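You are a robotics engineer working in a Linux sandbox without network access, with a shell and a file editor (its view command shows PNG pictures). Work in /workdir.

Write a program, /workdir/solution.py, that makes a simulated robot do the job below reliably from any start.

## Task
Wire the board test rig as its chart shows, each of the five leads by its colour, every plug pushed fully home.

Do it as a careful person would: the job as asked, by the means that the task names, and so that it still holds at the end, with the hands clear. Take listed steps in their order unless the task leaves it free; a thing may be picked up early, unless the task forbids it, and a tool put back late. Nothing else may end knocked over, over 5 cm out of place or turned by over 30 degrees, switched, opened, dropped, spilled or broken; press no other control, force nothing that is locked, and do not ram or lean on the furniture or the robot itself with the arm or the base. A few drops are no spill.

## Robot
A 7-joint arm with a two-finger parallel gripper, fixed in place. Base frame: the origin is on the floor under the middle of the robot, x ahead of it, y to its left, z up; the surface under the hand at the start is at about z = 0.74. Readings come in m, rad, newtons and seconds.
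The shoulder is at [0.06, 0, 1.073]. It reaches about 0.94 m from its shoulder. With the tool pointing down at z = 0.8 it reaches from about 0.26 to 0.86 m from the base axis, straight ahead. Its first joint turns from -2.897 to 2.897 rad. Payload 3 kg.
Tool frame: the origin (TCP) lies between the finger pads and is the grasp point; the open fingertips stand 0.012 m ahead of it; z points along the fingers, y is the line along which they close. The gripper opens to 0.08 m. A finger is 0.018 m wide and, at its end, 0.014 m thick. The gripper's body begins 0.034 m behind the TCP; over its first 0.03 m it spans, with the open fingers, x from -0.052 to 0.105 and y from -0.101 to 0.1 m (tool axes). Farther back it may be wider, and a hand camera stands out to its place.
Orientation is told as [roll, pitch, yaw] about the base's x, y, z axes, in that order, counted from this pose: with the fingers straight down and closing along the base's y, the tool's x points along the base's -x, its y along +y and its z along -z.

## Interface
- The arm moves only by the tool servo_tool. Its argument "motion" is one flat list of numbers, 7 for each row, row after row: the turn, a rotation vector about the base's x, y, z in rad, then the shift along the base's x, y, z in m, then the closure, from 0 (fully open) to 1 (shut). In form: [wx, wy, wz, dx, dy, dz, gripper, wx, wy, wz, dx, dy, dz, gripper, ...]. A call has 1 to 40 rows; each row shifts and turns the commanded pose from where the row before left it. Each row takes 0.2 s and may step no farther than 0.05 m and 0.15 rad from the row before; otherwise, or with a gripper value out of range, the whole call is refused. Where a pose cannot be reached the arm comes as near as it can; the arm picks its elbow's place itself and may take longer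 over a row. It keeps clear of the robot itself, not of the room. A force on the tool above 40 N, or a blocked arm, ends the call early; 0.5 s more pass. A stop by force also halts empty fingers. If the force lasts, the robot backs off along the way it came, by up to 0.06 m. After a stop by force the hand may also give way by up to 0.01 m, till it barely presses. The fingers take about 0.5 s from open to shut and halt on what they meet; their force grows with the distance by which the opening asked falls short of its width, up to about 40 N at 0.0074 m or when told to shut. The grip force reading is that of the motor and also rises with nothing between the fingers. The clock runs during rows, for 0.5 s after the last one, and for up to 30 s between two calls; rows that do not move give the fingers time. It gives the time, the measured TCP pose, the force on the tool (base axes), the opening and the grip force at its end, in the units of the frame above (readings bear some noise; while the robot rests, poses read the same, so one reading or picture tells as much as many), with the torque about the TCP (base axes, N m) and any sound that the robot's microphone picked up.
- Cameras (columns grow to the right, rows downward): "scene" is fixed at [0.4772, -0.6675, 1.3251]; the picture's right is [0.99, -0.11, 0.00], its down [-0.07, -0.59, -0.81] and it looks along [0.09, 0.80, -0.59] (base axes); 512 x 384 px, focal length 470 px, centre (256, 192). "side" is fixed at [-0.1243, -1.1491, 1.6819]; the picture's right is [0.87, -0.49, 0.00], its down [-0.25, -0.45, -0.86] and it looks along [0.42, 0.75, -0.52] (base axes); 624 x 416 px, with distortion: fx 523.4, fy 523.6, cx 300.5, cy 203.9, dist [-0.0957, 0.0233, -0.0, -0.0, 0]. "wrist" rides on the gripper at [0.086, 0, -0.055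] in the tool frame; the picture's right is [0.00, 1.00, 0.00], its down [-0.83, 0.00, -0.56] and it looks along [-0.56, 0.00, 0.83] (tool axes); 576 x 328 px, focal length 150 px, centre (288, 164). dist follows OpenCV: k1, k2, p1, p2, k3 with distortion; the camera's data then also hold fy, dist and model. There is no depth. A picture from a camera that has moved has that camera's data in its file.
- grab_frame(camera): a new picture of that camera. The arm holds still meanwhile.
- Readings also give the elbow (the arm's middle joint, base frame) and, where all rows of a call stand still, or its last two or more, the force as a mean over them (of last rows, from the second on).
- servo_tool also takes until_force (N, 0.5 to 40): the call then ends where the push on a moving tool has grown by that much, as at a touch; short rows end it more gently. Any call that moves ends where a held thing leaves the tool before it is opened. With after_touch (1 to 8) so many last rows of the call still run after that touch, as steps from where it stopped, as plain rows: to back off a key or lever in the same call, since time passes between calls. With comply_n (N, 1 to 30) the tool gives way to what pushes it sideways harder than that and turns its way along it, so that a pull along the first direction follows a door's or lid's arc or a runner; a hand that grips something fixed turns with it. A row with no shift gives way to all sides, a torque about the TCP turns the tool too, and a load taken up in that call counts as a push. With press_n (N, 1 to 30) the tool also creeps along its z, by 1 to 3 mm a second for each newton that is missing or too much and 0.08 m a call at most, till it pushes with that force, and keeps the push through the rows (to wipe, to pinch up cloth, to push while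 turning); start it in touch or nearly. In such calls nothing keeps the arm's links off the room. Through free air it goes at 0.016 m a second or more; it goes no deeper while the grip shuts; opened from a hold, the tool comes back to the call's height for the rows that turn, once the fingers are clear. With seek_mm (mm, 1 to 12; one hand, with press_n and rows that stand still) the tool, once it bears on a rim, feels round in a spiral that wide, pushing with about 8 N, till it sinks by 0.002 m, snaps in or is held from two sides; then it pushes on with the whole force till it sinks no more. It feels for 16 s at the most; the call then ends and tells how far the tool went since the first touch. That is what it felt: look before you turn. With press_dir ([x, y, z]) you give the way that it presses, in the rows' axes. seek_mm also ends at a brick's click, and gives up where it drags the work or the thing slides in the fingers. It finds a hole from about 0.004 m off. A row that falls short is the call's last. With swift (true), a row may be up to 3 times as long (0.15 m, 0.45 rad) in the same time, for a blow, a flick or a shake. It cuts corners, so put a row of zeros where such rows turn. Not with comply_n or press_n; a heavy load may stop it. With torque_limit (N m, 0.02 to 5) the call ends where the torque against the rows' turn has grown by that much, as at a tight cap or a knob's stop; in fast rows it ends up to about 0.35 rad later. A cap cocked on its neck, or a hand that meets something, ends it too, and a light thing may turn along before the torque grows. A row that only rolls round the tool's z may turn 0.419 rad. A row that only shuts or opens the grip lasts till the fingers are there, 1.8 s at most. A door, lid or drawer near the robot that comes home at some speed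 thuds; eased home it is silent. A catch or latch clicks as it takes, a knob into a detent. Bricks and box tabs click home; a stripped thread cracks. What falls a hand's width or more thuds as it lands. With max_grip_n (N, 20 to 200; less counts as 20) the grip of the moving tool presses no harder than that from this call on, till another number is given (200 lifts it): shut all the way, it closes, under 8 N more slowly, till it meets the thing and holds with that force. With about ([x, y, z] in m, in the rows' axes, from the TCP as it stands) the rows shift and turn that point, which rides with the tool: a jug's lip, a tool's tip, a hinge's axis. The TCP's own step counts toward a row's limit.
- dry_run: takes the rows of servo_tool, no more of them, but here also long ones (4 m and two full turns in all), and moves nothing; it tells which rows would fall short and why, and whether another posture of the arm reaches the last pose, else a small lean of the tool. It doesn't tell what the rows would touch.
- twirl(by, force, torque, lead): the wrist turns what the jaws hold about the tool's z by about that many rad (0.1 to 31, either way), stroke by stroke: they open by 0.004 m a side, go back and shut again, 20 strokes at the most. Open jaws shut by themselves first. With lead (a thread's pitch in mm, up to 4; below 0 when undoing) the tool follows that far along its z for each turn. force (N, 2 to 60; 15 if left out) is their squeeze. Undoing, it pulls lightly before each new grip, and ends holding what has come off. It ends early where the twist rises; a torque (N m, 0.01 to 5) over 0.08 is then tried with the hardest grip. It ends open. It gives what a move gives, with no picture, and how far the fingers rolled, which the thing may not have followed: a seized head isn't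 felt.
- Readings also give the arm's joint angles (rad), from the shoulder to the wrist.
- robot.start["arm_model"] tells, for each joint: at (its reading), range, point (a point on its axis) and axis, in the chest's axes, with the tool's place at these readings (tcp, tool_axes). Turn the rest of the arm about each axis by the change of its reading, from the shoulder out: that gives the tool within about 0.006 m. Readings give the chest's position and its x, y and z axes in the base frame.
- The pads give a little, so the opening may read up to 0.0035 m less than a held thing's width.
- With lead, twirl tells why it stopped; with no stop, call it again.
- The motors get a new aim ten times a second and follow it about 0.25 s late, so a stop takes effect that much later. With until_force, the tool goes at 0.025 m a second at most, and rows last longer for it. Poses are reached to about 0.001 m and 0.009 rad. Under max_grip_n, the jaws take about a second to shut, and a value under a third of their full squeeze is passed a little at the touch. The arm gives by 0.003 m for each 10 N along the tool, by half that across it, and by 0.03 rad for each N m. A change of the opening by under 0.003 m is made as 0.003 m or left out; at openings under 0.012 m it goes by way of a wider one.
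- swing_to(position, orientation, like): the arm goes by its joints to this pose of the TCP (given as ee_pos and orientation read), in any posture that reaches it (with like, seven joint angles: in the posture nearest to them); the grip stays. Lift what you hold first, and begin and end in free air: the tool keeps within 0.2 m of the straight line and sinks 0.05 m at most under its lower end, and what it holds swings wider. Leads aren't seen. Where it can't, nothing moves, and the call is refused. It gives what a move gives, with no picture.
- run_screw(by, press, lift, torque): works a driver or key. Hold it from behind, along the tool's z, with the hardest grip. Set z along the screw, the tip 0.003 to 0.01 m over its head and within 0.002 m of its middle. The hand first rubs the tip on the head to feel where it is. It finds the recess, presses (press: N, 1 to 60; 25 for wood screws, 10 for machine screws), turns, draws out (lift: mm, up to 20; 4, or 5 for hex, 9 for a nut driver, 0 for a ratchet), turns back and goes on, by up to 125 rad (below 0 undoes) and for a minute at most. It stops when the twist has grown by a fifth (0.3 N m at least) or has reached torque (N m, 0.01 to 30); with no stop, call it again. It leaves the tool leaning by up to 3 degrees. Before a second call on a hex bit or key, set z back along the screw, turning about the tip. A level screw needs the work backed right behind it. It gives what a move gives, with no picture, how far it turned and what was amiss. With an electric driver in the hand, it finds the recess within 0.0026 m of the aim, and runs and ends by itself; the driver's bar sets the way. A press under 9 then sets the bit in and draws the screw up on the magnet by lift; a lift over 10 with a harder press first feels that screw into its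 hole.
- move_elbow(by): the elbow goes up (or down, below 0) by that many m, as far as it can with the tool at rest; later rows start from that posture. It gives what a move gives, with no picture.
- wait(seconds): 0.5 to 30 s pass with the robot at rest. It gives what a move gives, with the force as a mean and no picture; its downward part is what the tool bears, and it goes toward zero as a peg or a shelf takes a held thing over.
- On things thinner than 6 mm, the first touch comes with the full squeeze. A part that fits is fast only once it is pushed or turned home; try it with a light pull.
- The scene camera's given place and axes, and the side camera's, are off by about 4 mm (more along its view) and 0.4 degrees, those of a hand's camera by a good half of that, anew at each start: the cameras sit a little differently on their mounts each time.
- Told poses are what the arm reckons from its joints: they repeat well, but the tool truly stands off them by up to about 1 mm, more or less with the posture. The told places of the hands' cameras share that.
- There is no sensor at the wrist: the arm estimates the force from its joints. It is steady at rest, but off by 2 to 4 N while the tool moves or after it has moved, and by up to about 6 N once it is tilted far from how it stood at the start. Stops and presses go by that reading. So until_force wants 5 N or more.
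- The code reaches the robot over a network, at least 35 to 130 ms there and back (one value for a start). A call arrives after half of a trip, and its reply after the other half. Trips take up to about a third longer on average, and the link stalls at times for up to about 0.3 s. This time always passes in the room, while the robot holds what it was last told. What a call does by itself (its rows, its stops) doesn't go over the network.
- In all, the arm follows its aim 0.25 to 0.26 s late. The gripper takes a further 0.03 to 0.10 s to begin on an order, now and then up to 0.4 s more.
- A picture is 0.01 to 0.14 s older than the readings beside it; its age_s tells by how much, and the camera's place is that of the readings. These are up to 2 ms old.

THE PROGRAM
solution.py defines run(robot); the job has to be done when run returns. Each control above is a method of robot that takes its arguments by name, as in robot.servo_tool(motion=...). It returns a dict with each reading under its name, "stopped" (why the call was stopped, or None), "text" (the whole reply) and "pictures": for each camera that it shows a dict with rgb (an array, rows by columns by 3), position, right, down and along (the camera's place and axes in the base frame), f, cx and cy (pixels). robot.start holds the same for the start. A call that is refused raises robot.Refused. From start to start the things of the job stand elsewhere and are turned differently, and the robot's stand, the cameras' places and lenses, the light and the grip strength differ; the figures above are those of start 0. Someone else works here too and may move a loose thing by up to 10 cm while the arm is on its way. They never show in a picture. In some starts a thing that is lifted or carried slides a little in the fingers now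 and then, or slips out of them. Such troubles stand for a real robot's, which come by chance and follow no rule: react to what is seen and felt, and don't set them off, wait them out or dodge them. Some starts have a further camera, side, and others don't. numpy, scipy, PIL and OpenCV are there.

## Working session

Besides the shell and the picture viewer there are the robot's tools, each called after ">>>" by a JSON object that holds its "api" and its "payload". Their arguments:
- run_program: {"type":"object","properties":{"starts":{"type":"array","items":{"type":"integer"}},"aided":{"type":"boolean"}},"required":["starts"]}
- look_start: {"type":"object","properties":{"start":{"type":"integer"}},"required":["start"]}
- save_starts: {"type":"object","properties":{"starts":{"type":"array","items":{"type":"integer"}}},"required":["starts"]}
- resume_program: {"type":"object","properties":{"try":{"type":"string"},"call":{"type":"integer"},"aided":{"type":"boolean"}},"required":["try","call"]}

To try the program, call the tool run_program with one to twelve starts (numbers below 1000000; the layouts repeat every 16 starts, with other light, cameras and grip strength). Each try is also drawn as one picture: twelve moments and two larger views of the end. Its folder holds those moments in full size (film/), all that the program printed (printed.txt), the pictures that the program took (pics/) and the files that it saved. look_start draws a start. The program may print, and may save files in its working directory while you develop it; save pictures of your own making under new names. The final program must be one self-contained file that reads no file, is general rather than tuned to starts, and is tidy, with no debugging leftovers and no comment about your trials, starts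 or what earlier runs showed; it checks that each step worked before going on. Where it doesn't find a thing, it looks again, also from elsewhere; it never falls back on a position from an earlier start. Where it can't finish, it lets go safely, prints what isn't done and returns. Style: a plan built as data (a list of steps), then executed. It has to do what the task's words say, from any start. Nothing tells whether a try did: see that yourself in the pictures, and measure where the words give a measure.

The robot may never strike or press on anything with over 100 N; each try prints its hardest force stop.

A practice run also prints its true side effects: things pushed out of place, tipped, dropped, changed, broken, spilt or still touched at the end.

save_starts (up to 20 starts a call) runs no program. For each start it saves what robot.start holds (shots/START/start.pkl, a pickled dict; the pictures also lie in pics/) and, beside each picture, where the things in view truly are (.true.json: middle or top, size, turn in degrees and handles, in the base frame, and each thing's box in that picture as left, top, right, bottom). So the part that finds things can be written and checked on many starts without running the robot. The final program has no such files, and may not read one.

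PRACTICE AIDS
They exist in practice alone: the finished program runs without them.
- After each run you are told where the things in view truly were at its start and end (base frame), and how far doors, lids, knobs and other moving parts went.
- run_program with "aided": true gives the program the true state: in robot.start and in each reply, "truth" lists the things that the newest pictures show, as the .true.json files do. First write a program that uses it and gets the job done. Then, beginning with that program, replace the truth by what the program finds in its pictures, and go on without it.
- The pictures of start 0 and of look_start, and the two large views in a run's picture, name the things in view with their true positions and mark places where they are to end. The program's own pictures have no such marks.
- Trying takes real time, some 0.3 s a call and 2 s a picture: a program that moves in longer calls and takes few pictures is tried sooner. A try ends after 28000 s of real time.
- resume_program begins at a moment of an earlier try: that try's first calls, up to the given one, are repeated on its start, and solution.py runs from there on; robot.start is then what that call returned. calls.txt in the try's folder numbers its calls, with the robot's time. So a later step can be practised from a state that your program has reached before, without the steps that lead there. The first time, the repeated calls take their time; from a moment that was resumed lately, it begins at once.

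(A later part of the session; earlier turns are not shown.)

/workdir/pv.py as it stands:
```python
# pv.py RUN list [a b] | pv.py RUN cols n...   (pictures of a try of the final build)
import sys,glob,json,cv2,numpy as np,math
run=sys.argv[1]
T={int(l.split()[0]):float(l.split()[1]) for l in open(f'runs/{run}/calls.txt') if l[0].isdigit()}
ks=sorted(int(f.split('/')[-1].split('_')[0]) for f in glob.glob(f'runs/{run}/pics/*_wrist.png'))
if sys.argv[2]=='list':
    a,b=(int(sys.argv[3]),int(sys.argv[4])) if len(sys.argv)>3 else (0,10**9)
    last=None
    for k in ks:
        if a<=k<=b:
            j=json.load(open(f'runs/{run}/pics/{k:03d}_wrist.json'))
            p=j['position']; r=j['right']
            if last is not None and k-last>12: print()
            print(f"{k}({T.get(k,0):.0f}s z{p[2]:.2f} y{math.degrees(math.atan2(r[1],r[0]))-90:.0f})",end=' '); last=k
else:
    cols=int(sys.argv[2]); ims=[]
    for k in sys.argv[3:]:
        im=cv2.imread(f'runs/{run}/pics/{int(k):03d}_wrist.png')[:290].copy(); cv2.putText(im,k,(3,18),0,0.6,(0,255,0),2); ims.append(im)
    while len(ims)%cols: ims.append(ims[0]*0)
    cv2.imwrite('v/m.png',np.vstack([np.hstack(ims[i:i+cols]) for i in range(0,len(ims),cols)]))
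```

View /workdir/v/m.png

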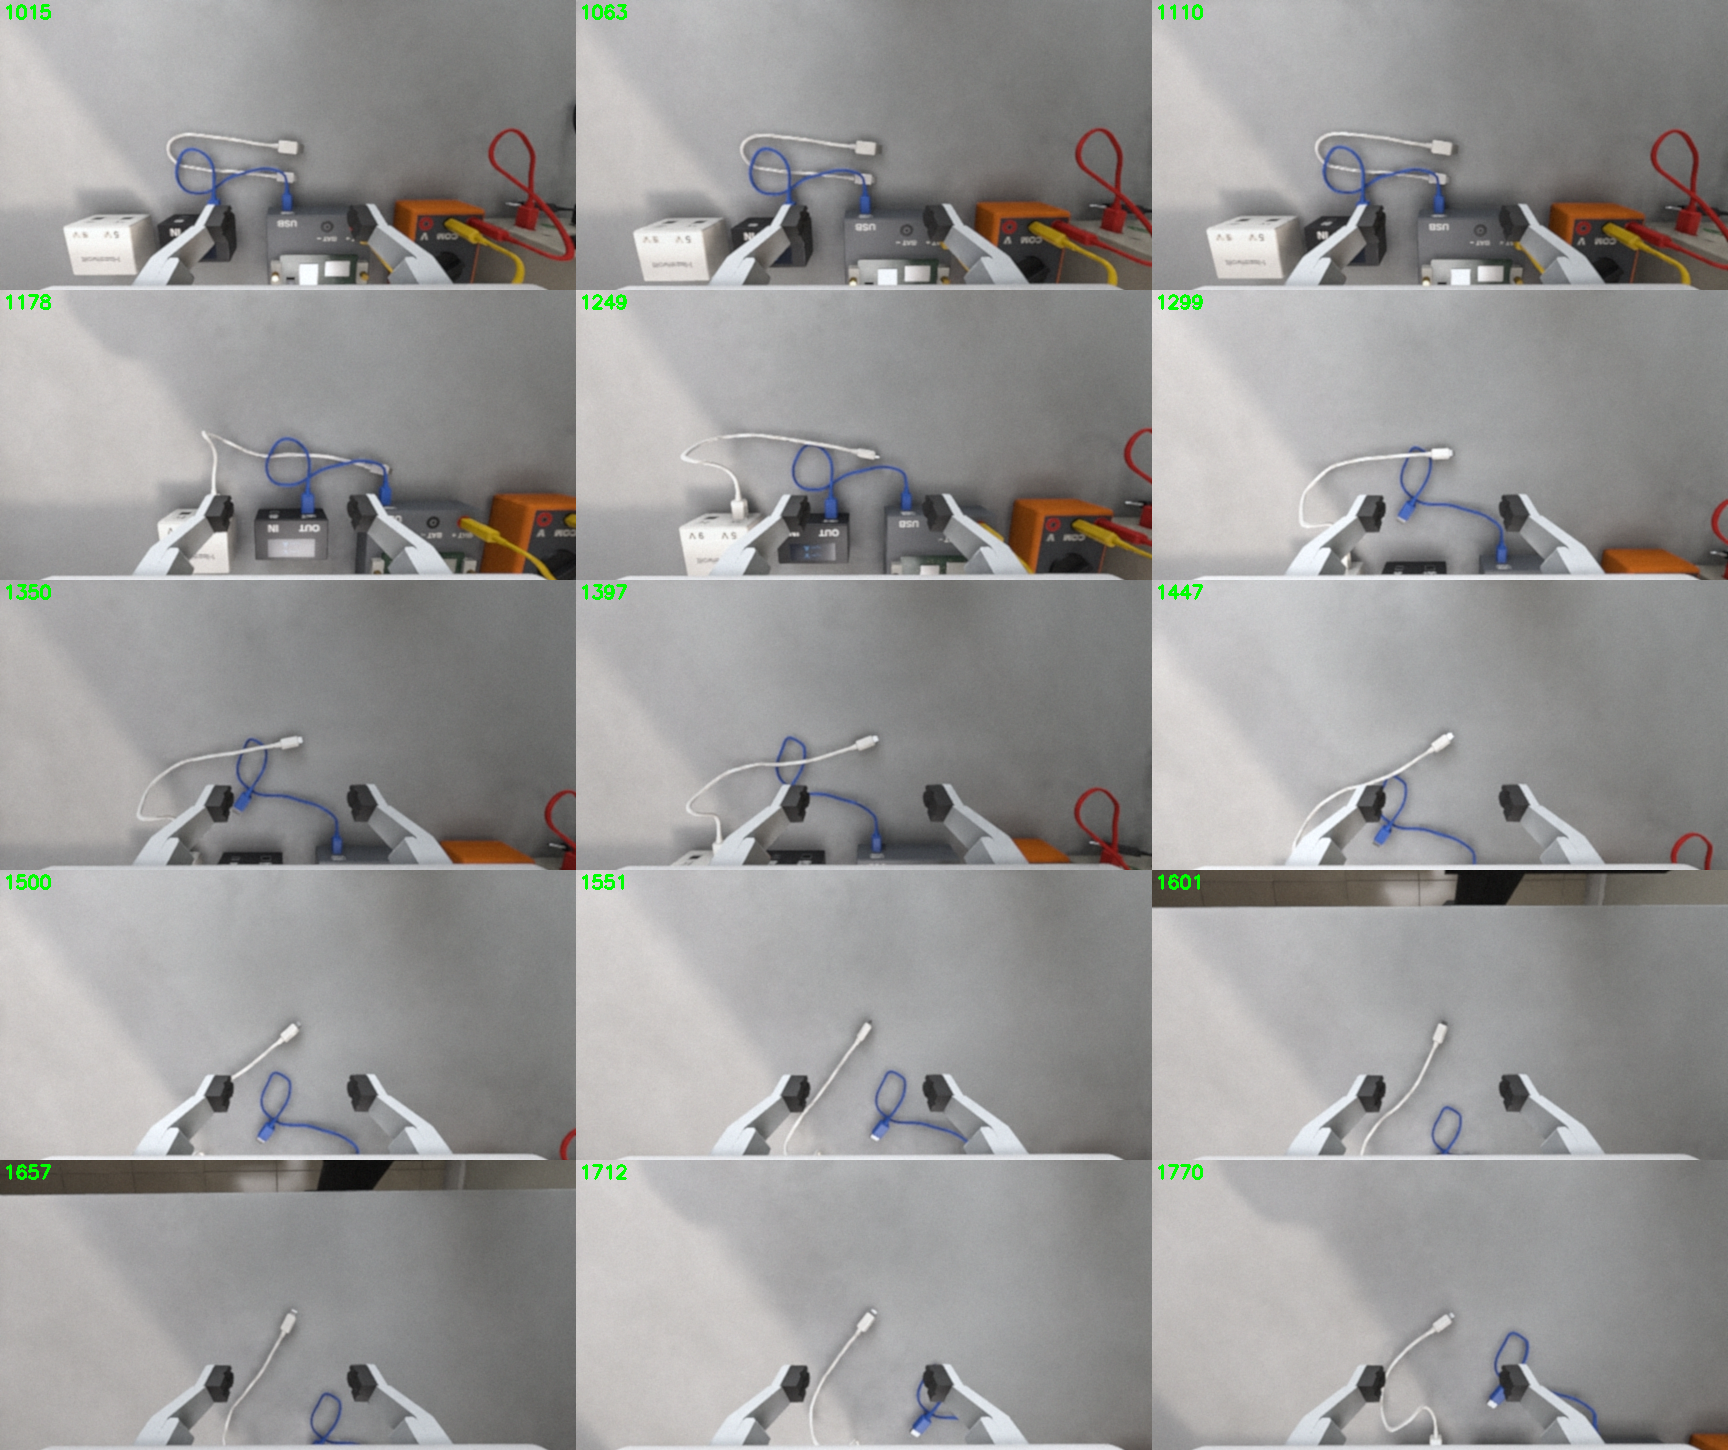

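```bash
cd /workdir && python3 - <<'EOF'
import cv2,numpy as np
ims=[]
for k in (1120,1308,1361,1407,1457,1510,1561,1611,1667,1722,1780,1833,1884,1943,1998):
    im=cv2.imread(f'runs/030_start108/pics/{k}_wrist.png')[110:250,228:348]; im=cv2.resize(im,None,fx=2.8,fy=2.8,interpolation=cv2.INTER_CUBIC); cv2.putText(im,str(k),(3,18),0,0.6,(0,255,0),2); ims.append(im)
cv2.imwrite('v/m.png',np.vstack([np.hstack(ims[i:i+5]) for i in range(0,15,5)]))
EOF
cat mkres.py; cat exp.py; cat runs/030_start108/pics/1308_wrist.json; sed -n 1300,1345p runs/030_start108/calls.txt | tr '\n' ';'
```

```text
# mkres.py RUN : prints code that rebuilds a Wiring with that run's rig (for resume_program experiments)
import sys
from tools import *
pl,mount=L(f'runs/{sys.argv[1]}/rig.pkl')
print("def make_job(robot):\n    robot=_Spy(robot); job=robot.w=Wiring(robot)")
print("    job.room=Room({"+", ".join(f"{n!r}:Placement(np.array({p[0].tolist()}),{float(p[1])})" for n,p in pl.items())+"})")
print(f"    job.arm.mount=np.array({mount.tolist()})")
print("    job.eyes=Eyes(job.arm,job.room); job.planner=Planner(job.arm,job.room,job.eyes)")
print("    _pk.dump(({n:(p.foot,p.yaw) for n,p in job.room.placements.items()},job.arm.mount),open('rig.pkl','wb'))")
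print("    return job")
def make_job(robot):
    robot=_Spy(robot); job=robot.w=Wiring(robot)
    job.room=Room({'supply':Placement(np.array([0.6948815064323167, 0.29011099801812623, 0.73951037101735]),-0.000745470048179774), 'meter':Placement(np.array([0.6659808142371675, 0.13986080655277308, 0.7397010491047079]),-0.0005510699300130359), 'board':Placement(np.array([0.6745751793837086, -0.020129994054396503, 0.7395673640528145]),-0.0034134178313634605), 'tester':Placement(np.array([0.6843444475517685, -0.18534488666892376, 0.7394301024720581]),-0.00110583238601648), 'hub':Placement(np.array([0.6843709223584574, -0.3053524643673787, 0.7393473434310165]),-0.001136956292523069)})
    job.arm.mount=np.array([0.0017558625242598883, -0.002026115798736051, 0.00043377077942148974, -0.0011058676521268976, -0.0011230337427938243, 0.0007035005813703427])
    job.eyes=Eyes(job.arm,job.room); job.planner=Planner(job.arm,job.room,job.eyes)
    _pk.dump(({n:(p.foot,p.yaw) for n,p in job.room.placements.items()},job.arm.mount),open('rig.pkl','wb'))
    return job
def run(robot):
    job=make_job(robot); room=job.room
    for e in LEAD_IN: room.seated[e]=room.seat(e, rad(45) if e[1]=='COM' else 0.0)
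    job.strained={('meter','A'),('meter','COM'),('supply','+'),('board','BAT+'),('board','BAT-'),('supply','-'),('tester','OUT')}
    for step in INSPECTION+[('stand_clear',)]: carry_out(job,step)
    print(sorted(job.verified),'\n.'+' '*2500+'.')
{"position": [0.5207, -0.1936, 0.8315], "right": [-0.9999, -0.0122, 0.0064], "down": [-0.0033, 0.6635, 0.7481], "along": [-0.0134, 0.748, -0.6635], "f": 150.2, "cx": 288.0, "cy": 164.0, "age_s": 0.025}1300 1583.1 s servo_tool;1301 1583.9 s servo_tool;1302 1585.5 s servo_tool;1303 1586.2 s servo_tool;1304 1587.4 s servo_tool;1305 1587.7 s dry_run;1306 1593.4 s servo_tool;1307 1594.7 s servo_tool;1308 1595.9 s servo_tool;1309 1597.3 s servo_tool;1310 1598.7 s servo_tool;1311 1598.8 s dry_run;1312 1604.2 s servo_tool;1313 1605.0 s servo_tool;1314 1605.1 s grab_frame;1315 1605.3 s dry_run;1316 1607.8 s servo_tool;1317 1608.6 s servo_tool;1318 1608.7 s grab_frame;1319 1608.9 s dry_run;1320 1611.5 s servo_tool;1321 1612.2 s servo_tool;1322 1612.3 s grab_frame;1323 1612.5 s dry_run;1324 1615.1 s servo_tool;1325 1615.9 s servo_tool;1326 1616.0 s grab_frame;1327 1619.1 s dry_run;1328 1622.9 s servo_tool;1329 1623.7 s servo_tool;1330 1623.8 s grab_frame;1331 1623.9 s dry_run;1332 1626.9 s servo_tool;1333 1627.7 s servo_tool;1334 1627.8 s grab_frame;1335 1627.9 s dry_run;1336 1630.9 s servo_tool;1337 1631.7 s servo_tool;1338 1631.8 s grab_frame;1339 1632.5 s dry_run;1340 1632.7 s dry_run;1341 1632.8 s dry_run;1342 1637.2 s servo_tool;1343 1638.0 s servo_tool;1344 1638.0 s grab_frame;1345 1639.1 s servo_tool;
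```

View /workdir/v/m.png

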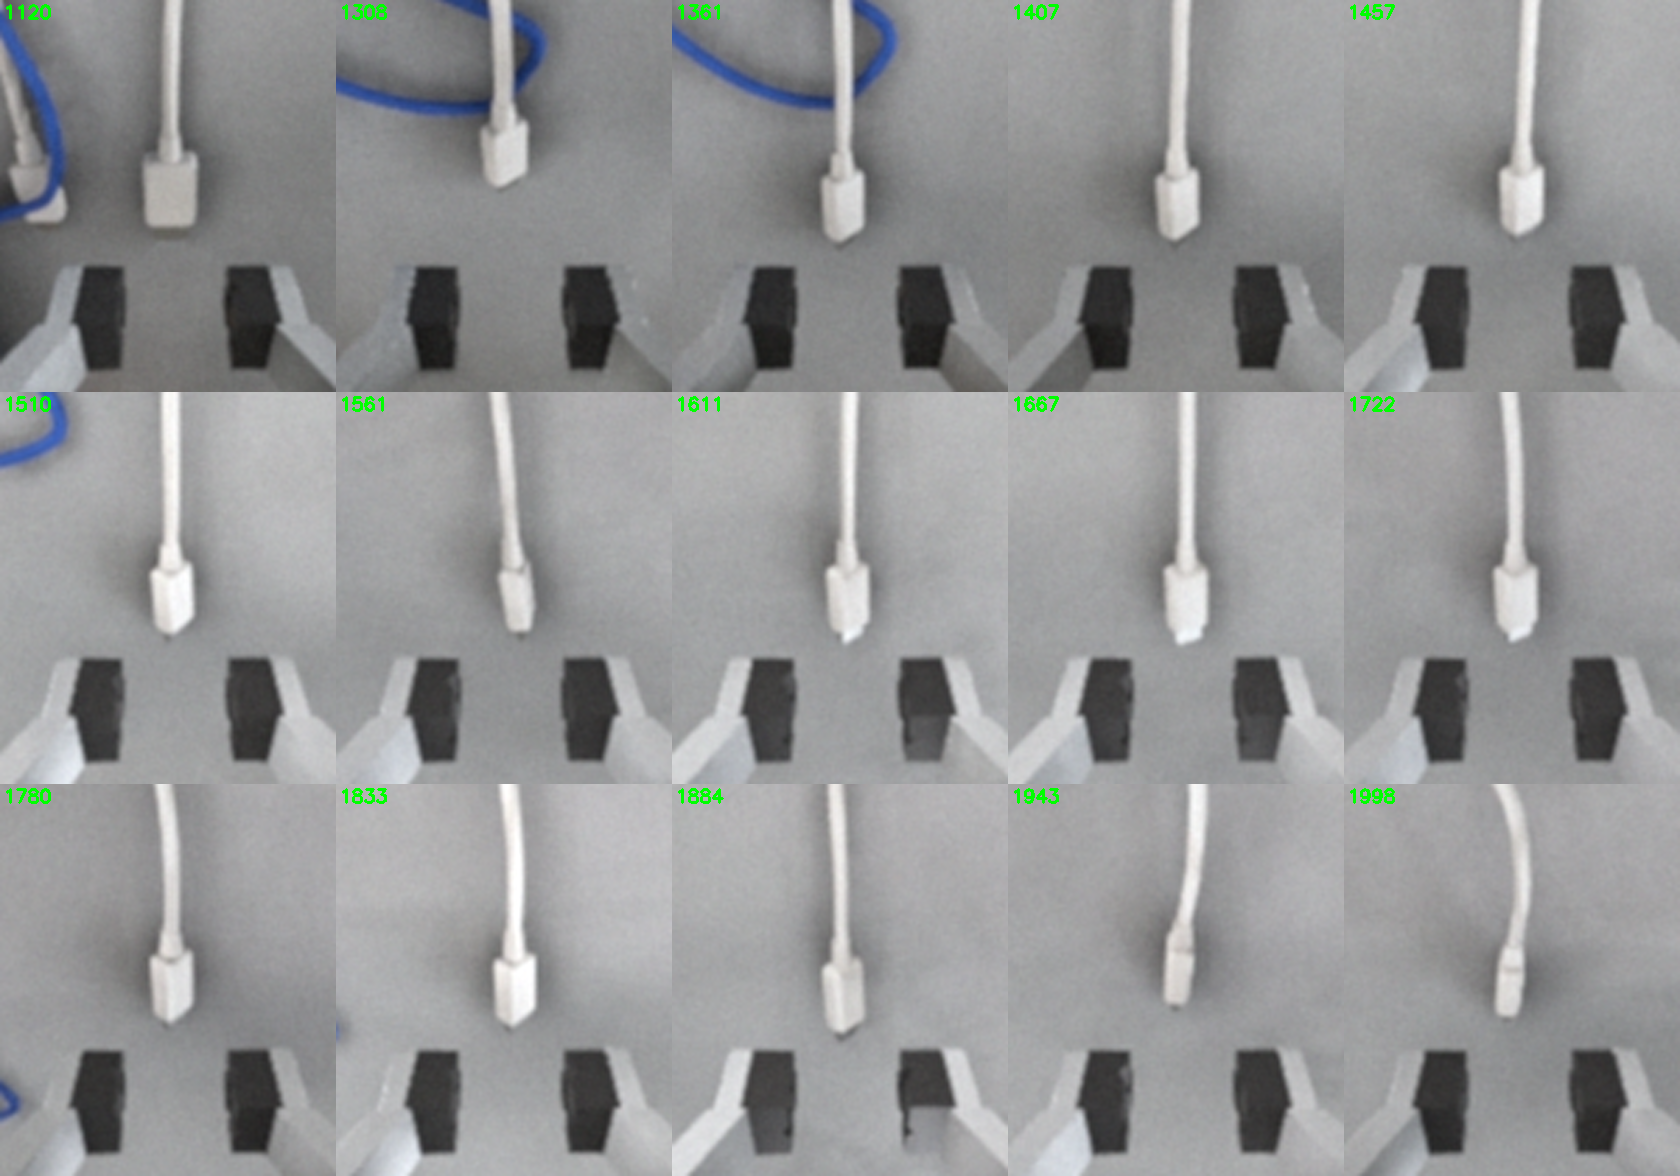

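```bash
cd /workdir && awk '$2>2470 && $2<2640' runs/030_start108/calls.txt | awk '{printf "%s:%s:%s ", $1,$2,substr($4,1,2)}'; python3 pv.py 030_start108 list 1990 2500 | cut -c1-400;  python3 pv.py 030_start108 3 115 173 227 240 251 317 373 474 550 648 694 802
```

```text
1990:2471.5:se 1991:2472.8:se 1992:2474.0:se 1993:2475.4:se 1994:2476.8:se 1995:2478.0:se 1996:2479.1:se 1997:2479.2:dr 1998:2479.4:dr 1999:2479.6:dr 2000:2480.6:se 2001:2480.8:dr 2002:2480.9:dr 2003:2481.1:dr 2004:2482.2:se 2005:2482.3:dr 2006:2482.5:dr 2007:2482.6:dr 2008:2483.7:se 2009:2483.8:dr 2010:2484.0:dr 2011:2484.1:dr 2012:2485.3:se 2013:2485.4:dr 2014:2485.6:dr 2015:2485.7:dr 2016:2485.9:dr 2017:2486.0:dr 2018:2486.2:dr 2019:2486.3:dr 2020:2486.4:dr 2021:2486.6:dr 2022:2486.7:dr 2023:2486.8:dr 2024:2487.0:dr 2025:2487.1:dr 2026:2487.2:dr 2027:2487.4:dr 2028:2487.5:dr 2029:2487.7:dr 2030:2487.8:dr 2031:2488.0:dr 2032:2488.1:dr 2033:2488.2:dr 2034:2489.8:se 2035:2490.9:se 2036:2491.0:dr 2037:2491.2:dr 2038:2491.3:dr 2039:2492.4:se 2040:2492.6:dr 2041:2492.8:dr 2042:2492.9:dr 2043:2494.0:se 2044:2494.1:dr 2045:2494.2:dr 2046:2494.4:dr 2047:2495.6:se 2048:2495.7:dr 2049:2495.8:dr 2050:2496.0:dr 2051:2497.1:se 2052:2497.2:dr 2053:2497.3:dr 2054:2497.5:dr 2055:2497.6:dr 2056:2497.8:dr 2057:2497.9:dr 2058:2498.0:dr 2059:2498.2:dr 2060:2498.3:dr 2061:2498.5:dr 2062:2498.6:dr 2063:2498.7:dr 2064:2498.9:dr 2065:2499.0:dr 2066:2499.2:dr 2067:2499.3:dr 2068:2499.4:dr 2069:2499.6:dr 2070:2499.7:dr 2071:2499.8:dr 2072:2500.0:dr 2073:2501.4:se 2074:2502.5:se 2075:2502.6:dr 2076:2502.8:dr 2077:2502.9:dr 2078:2504.0:se 2079:2504.1:dr 2080:2504.3:dr 2081:2504.4:dr 2082:2505.5:se 2083:2505.7:dr 2084:2505.8:dr 2085:2506.0:dr 2086:2507.1:se 2087:2507.2:dr 2088:2507.4:dr 2089:2507.5:dr 2090:2508.6:se 2091:2508.8:dr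 2092:2508.9:dr 2093:2509.1:dr 2094:2509.2:dr 2095:2509.3:dr 2096:2509.5:dr 2097:2509.6:dr 2098:2509.8:dr 2099:2509.9:dr 2100:2510.1:dr 2101:2510.2:dr 2102:2510.3:dr 2103:2510.5:dr 2104:2510.6:dr 2105:2510.8:dr 2106:2510.9:dr 2107:2511.0:dr 2108:2511.2:dr 2109:2511.3:dr 2110:2511.5:dr 2111:2511.6:dr 2112:2512.8:se 2113:2513.6:se 2114:2513.8:dr 2115:2513.9:dr 2116:2514.0:dr 2117:2514.8:se 2118:2515.0:dr 2119:2515.1:dr 2120:2515.3:dr 2121:2516.1:se 2122:2516.2:dr 2123:2516.4:dr 2124:2516.5:dr 2125:2517.3:se 2126:2517.5:dr 2127:2517.6:dr 2128:2517.8:dr 2129:2518.6:se 2130:2518.7:dr 2131:2518.8:dr 2132:2519.0:dr 2133:2519.1:dr 2134:2519.2:dr 2135:2519.4:dr 2136:2519.6:dr 2137:2519.7:dr 2138:2519.8:dr 2139:2520.0:dr 2140:2520.1:dr 2141:2520.3:dr 2142:2520.4:dr 2143:2520.5:dr 2144:2520.7:dr 2145:2520.8:dr 2146:2520.9:dr 2147:2521.1:dr 2148:2521.2:dr 2149:2521.4:dr 2150:2521.5:dr 2151:2522.7:se 2152:2523.5:se 2153:2523.7:dr 2154:2523.8:dr 2155:2523.9:dr 2156:2524.8:se 2157:2524.9:dr 2158:2525.0:dr 2159:2525.2:dr 2160:2526.0:se 2161:2526.1:dr 2162:2526.2:dr 2163:2526.4:dr 2164:2527.2:se 2165:2527.3:dr 2166:2527.5:dr 2167:2527.6:dr 2168:2528.4:se 2169:2528.6:dr 2170:2528.7:dr 2171:2528.8:dr 2172:2529.0:dr 2173:2529.1:dr 2174:2529.3:dr 2175:2529.4:dr 2176:2529.5:dr 2177:2529.7:dr 2178:2529.8:dr 2179:2529.9:dr 2180:2530.1:dr 2181:2530.2:dr 2182:2530.3:dr 2183:2530.5:dr 2184:2530.6:dr 2185:2530.8:dr 2186:2530.9:dr 2187:2531.0:dr 2188:2531.2:dr 2189:2531.3:dr 2190:2532.5:se 2191:2533.3:se 2192:2533.5:dr 2193:2533.6:dr 2194:2533.8:dr 2195:2534.6:se 2196:2534.7:dr 2197:2534.8:dr 2198:2535.0:dr 2199:2535.8:se 2200:2535.9:dr 2201:2536.1:dr 2202:2536.2:dr 2203:2537.1:se 2204:2537.3:dr 2205:2537.4:dr 2206:2537.5:dr 2207:2538.3:se 2208:2538.5:dr 2209:2538.6:dr 2210:2538.8:dr 2211:2538.9:dr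 2212:2539.1:dr 2213:2539.2:dr 2214:2539.3:dr 2215:2539.5:dr 2216:2539.6:dr 2217:2539.7:dr 2218:2539.9:dr 2219:2540.0:dr 2220:2540.2:dr 2221:2540.3:dr 2222:2540.4:dr 2223:2540.6:dr 2224:2540.7:dr 2225:2540.9:dr 2226:2541.0:dr 2227:2541.1:dr 2228:2541.3:dr 2229:2542.5:se 2230:2543.3:se 2231:2543.4:dr 2232:2543.6:dr 2233:2543.7:dr 2234:2544.5:se 2235:2544.7:dr 2236:2544.8:dr 2237:2545.0:dr 2238:2545.8:se 2239:2545.9:dr 2240:2546.1:dr 2241:2546.2:dr 2242:2547.0:se 2243:2547.2:dr 2244:2547.3:dr 2245:2547.4:dr 2246:2548.2:se 2247:2548.4:dr 2248:2548.5:dr 2249:2548.7:dr 2250:2548.9:dr 2251:2549.0:dr 2252:2549.2:dr 2253:2549.3:dr 2254:2549.4:dr 2255:2549.6:dr 2256:2549.7:dr 2257:2549.8:dr 2258:2550.0:dr 2259:2550.1:dr 2260:2550.2:dr 2261:2550.4:dr 2262:2550.5:dr 2263:2550.7:dr 2264:2550.8:dr 2265:2551.0:dr 2266:2551.1:dr 2267:2551.3:dr 2268:2552.4:se 2269:2553.3:se 2270:2553.4:dr 2271:2553.5:dr 2272:2553.7:dr 2273:2554.5:se 2274:2554.6:dr 2275:2554.8:dr 2276:2554.9:dr 2277:2556.0:se 2278:2556.2:dr 2279:2556.3:dr 2280:2556.4:dr 2281:2557.2:se 2282:2557.4:dr 2283:2557.5:dr 2284:2557.7:dr 2285:2558.5:se 2286:2558.6:dr 2287:2558.8:dr 2288:2558.9:dr 2289:2559.1:dr 2290:2559.2:dr 2291:2559.3:dr 2292:2559.5:dr 2293:2559.6:dr 2294:2559.8:dr 2295:2559.9:dr 2296:2560.0:dr 2297:2560.2:dr 2298:2560.3:dr 2299:2560.4:dr 2300:2560.7:dr 2301:2560.8:dr 2302:2561.0:dr 2303:2561.1:dr 2304:2561.3:dr 2305:2561.4:dr 2306:2561.6:dr 2307:2562.8:se 2308:2563.6:se 2309:2563.7:dr 2310:2563.8:dr 2311:2564.0:dr 2312:2564.8:se 2313:2564.9:dr 2314:2565.1:dr 2315:2565.2:dr 2316:2566.5:se 2317:2566.7:dr 2318:2566.8:dr 2319:2566.9:dr 2320:2568.0:se 2321:2568.1:dr 2322:2568.2:dr 2323:2568.4:dr 2324:2569.2:se 2325:2569.3:dr 2326:2569.4:dr 2327:2569.6:dr 2328:2569.7:dr 2329:2569.9:dr 2330:2570.0:dr 2331:2570.2:dr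 2332:2570.3:dr 2333:2570.5:dr 2334:2570.6:dr 2335:2570.7:dr 2336:2570.9:dr 2337:2571.0:dr 2338:2571.2:dr 2339:2571.3:dr 2340:2571.5:dr 2341:2571.6:dr 2342:2571.8:dr 2343:2571.9:dr 2344:2572.1:dr 2345:2572.2:dr 2346:2573.4:se 2347:2574.2:se 2348:2574.3:dr 2349:2574.5:dr 2350:2574.6:dr 2351:2575.4:se 2352:2575.6:dr 2353:2575.7:dr 2354:2575.8:dr 2355:2576.7:se 2356:2576.8:dr 2357:2576.9:dr 2358:2577.1:dr 2359:2578.1:se 2360:2578.3:dr 2361:2578.4:dr 2362:2578.6:dr 2363:2579.4:se 2364:2579.5:dr 2365:2579.7:dr 2366:2579.8:dr 2367:2579.9:dr 2368:2580.1:dr 2369:2580.3:dr 2370:2580.4:dr 2371:2580.5:dr 2372:2580.7:dr 2373:2580.8:dr 2374:2581.0:dr 2375:2581.1:dr 2376:2581.3:dr 2377:2581.4:dr 2378:2581.6:dr 2379:2581.7:dr 2380:2581.8:dr 2381:2582.0:dr 2382:2582.1:dr 2383:2582.3:dr 2384:2582.4:dr 2385:2583.6:se 2386:2584.7:se 2387:2584.8:dr 2388:2585.0:dr 2389:2585.2:dr 2390:2586.0:se 2391:2586.1:dr 2392:2586.2:dr 2393:2586.4:dr 2394:2587.2:se 2395:2587.3:dr 2396:2587.5:dr 2397:2587.6:dr 2398:2588.7:se 2399:2588.8:dr 2400:2588.9:dr 2401:2589.1:dr 2402:2589.9:se 2403:2590.1:dr 2404:2590.2:dr 2405:2590.4:dr 2406:2590.5:dr 2407:2590.7:dr 2408:2590.8:dr 2409:2591.0:dr 2410:2591.1:dr 2411:2591.3:dr 2412:2591.4:dr 2413:2591.6:dr 2414:2591.7:dr 2415:2591.8:dr 2416:2592.0:dr 2417:2592.2:dr 2418:2592.3:dr 2419:2592.4:dr 2420:2592.6:dr 2421:2592.8:dr 2422:2592.9:dr 2423:2593.1:dr 2424:2594.2:se 2425:2595.1:se 2426:2595.2:dr 2427:2595.3:dr 2428:2595.5:dr 2429:2596.3:se 2430:2596.4:dr 2431:2596.6:dr 2432:2596.7:dr 2433:2597.5:se 2434:2597.7:dr 2435:2597.8:dr 2436:2597.9:dr 2437:2598.8:se 2438:2598.9:dr 2439:2599.0:dr 2440:2599.2:dr 2441:2600.0:se 2442:2600.1:dr 2443:2600.3:dr 2444:2600.4:dr 2445:2600.6:dr 2446:2600.7:dr 2447:2600.9:dr 2448:2601.0:dr 2449:2601.2:dr 2450:2601.3:dr 2451:2601.5:dr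 2452:2601.6:dr 2453:2601.8:dr 2454:2601.9:dr 2455:2602.1:dr 2456:2602.2:dr 2457:2602.4:dr 2458:2602.5:dr 2459:2602.7:dr 2460:2602.8:dr 2461:2603.0:dr 2462:2603.2:dr 2463:2604.3:se 2464:2605.2:se 2465:2605.3:dr 2466:2605.4:dr 2467:2605.6:dr 2468:2606.4:se 2469:2606.5:dr 2470:2606.7:dr 2471:2606.8:dr 2472:2607.6:se 2473:2607.8:dr 2474:2607.9:dr 2475:2608.1:dr 2476:2608.9:se 2477:2609.0:dr 2478:2609.1:dr 2479:2609.3:dr 2480:2610.1:se 2481:2610.3:dr 2482:2610.4:dr 2483:2610.6:dr 2484:2610.8:dr 2485:2610.9:dr 2486:2611.1:dr 2487:2611.3:dr 2488:2611.4:dr 2489:2611.6:dr 2490:2611.7:dr 2491:2611.9:dr 2492:2612.1:dr 2493:2612.2:dr 2494:2612.4:dr 2495:2612.5:dr 2496:2612.7:dr 2497:2612.8:dr 2498:2613.0:dr 2499:2613.2:dr 2500:2613.4:dr 2501:2613.6:dr 2502:2613.7:dr 2503:2613.9:dr 2504:2614.1:dr 2505:2615.3:se 2506:2616.1:se 2507:2616.2:dr 2508:2616.4:dr 2509:2616.5:dr 2510:2617.4:se 2511:2617.5:dr 2512:2617.6:dr 2513:2617.8:dr 2514:2618.6:se 2515:2618.8:dr 2516:2618.9:dr 2517:2619.1:dr 2518:2619.9:se 2519:2620.0:dr 2520:2620.2:dr 2521:2620.3:dr 2522:2621.1:se 2523:2621.3:dr 2524:2621.5:dr 2525:2621.6:dr 2526:2621.8:dr 2527:2622.0:dr 2528:2622.1:dr 2529:2622.3:dr 2530:2622.4:dr 2531:2622.6:dr 2532:2622.8:dr 2533:2622.9:dr 2534:2623.1:dr 2535:2623.3:dr 2536:2623.4:dr 2537:2623.6:dr 2538:2623.8:dr 2539:2623.9:dr 2540:2624.1:dr 2541:2624.3:dr 2542:2624.4:dr 2543:2624.6:dr 2544:2624.8:dr 2545:2624.9:dr 2546:2625.1:dr 2547:2625.3:dr 2548:2625.4:dr 2549:2625.6:dr 2550:2625.8:dr 2551:2625.9:dr 2552:2626.1:dr 2553:2626.3:dr 2554:2626.4:dr 2555:2626.6:dr 2556:2627.8:se 2557:2628.8:se 2558:2628.9:dr 2559:2629.0:dr 2560:2629.2:dr 2561:2630.0:se 2562:2630.1:dr 2563:2630.3:dr 2564:2630.4:dr 2565:2631.2:se 2566:2631.4:dr 2567:2631.5:dr 2568:2631.7:dr 2569:2632.5:se 2570:2632.6:dr 2571:2632.7:dr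 2572:2632.9:dr 2573:2633.7:se 2574:2633.9:dr 2575:2634.0:dr 2576:2634.2:dr 2577:2634.4:dr 2578:2634.5:dr 2579:2634.7:dr 2580:2634.9:dr 2581:2635.0:dr 2582:2635.2:dr 2583:2635.4:dr 2584:2635.5:dr 2585:2635.7:dr 2586:2635.8:dr 2587:2636.0:dr 2588:2636.2:dr 2589:2636.3:dr 2590:2636.6:dr 2591:2636.8:dr 2592:2636.9:dr 2593:2637.1:dr 2594:2637.3:dr 2595:2637.4:dr 2596:2637.6:dr 2597:2637.8:dr 2598:2639.0:se 2599:2639.8:se 2600:2639.9:dr 1992(2474s z0.92 y45) 1998(2479s z0.88 y-238) 
2019(2486s z1.00 y-0) 2023(2487s z1.00 y-0) 2027(2487s z1.00 y-0) 2031(2488s z1.00 y-0) 2035(2491s z0.92 y-45) 2039(2492s z0.95 y-1) 2043(2494s z0.92 y45) 2049(2496s z0.89 y-216) 
```

View /workdir/v/m.png

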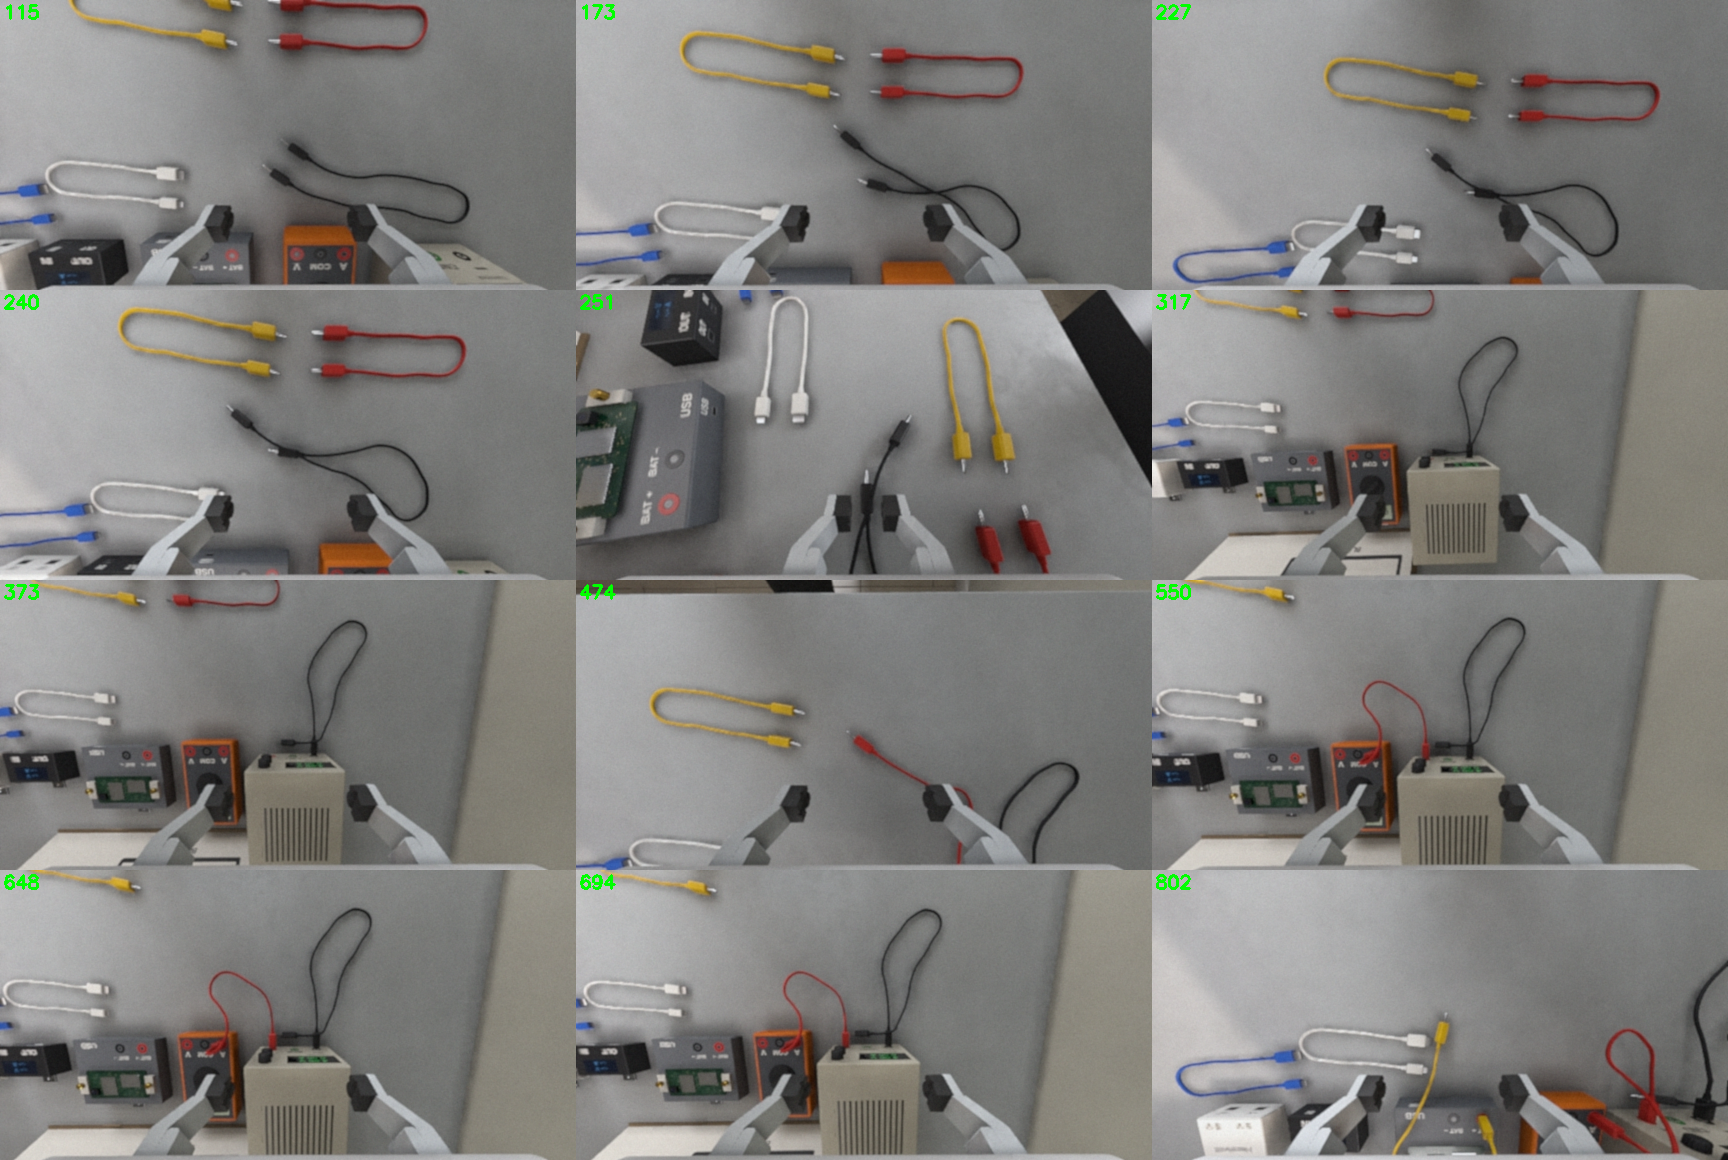

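```bash
cd /workdir && ls && wc -l src/* && cat build.sh
```

```text
base0.py
base1.py
build.sh
chk.py
dev.py
dev_hook.py
dev_truth.py
ed.py
exp.py
exp_job.py
exp_truth.py
he0.pkl
hv.py
lay.py
lib.py
mkres.py
mont.py
old_g_eyes.py
old_h_job.py
pics
pl.sh
pv.py
rep.sh
runs
sc.pkl
shots
show.py
solution.py
src
src_023
src_024
src_027
src_028
start0
t.py
t1.py
t2.py
t_ck.py
t_ck2.py
t_ck3.py
t_ck4.py
t_ck5.py
t_cl.py
t_clu.py
t_clu2.py
t_clu3.py
t_cnt.py
t_cov.py
t_do.py
t_do2.py
t_fence.py
t_sc.py
t_sc2.py
t_sc3.py
t_seat.py
t_skew.py
t_top.py
t_tr.py
t_v.py
t_x.py
tools.py
v
  113 src/a_head.py
  223 src/b_geom.py
  124 src/c_rig.py
  118 src/c_room.py
  145 src/d_arm.py
   81 src/e_survey.py
  295 src/f_plugs.py
  186 src/g_eyes.py
  591 src/h_job.py
 1876 total
#!/bin/bash
# ./build.sh final -> solution.py without "# dev" lines ; ./build.sh dev [FILE] -> sources + dev hook (+ FILE)
cd /workdir
cat src/*.py | grep -v '  # dev$' | python3 -c "
import re,sys
sys.stdout.write(re.sub(r'\n+(# -{20,})',r'\n\n\n\1',sys.stdin.read()))" > lib.py
if [ "$1" = final ]; then cp lib.py solution.py; else cat src/*.py dev_hook.py $2 > solution.py; fi
python3 -c "import solution"
```

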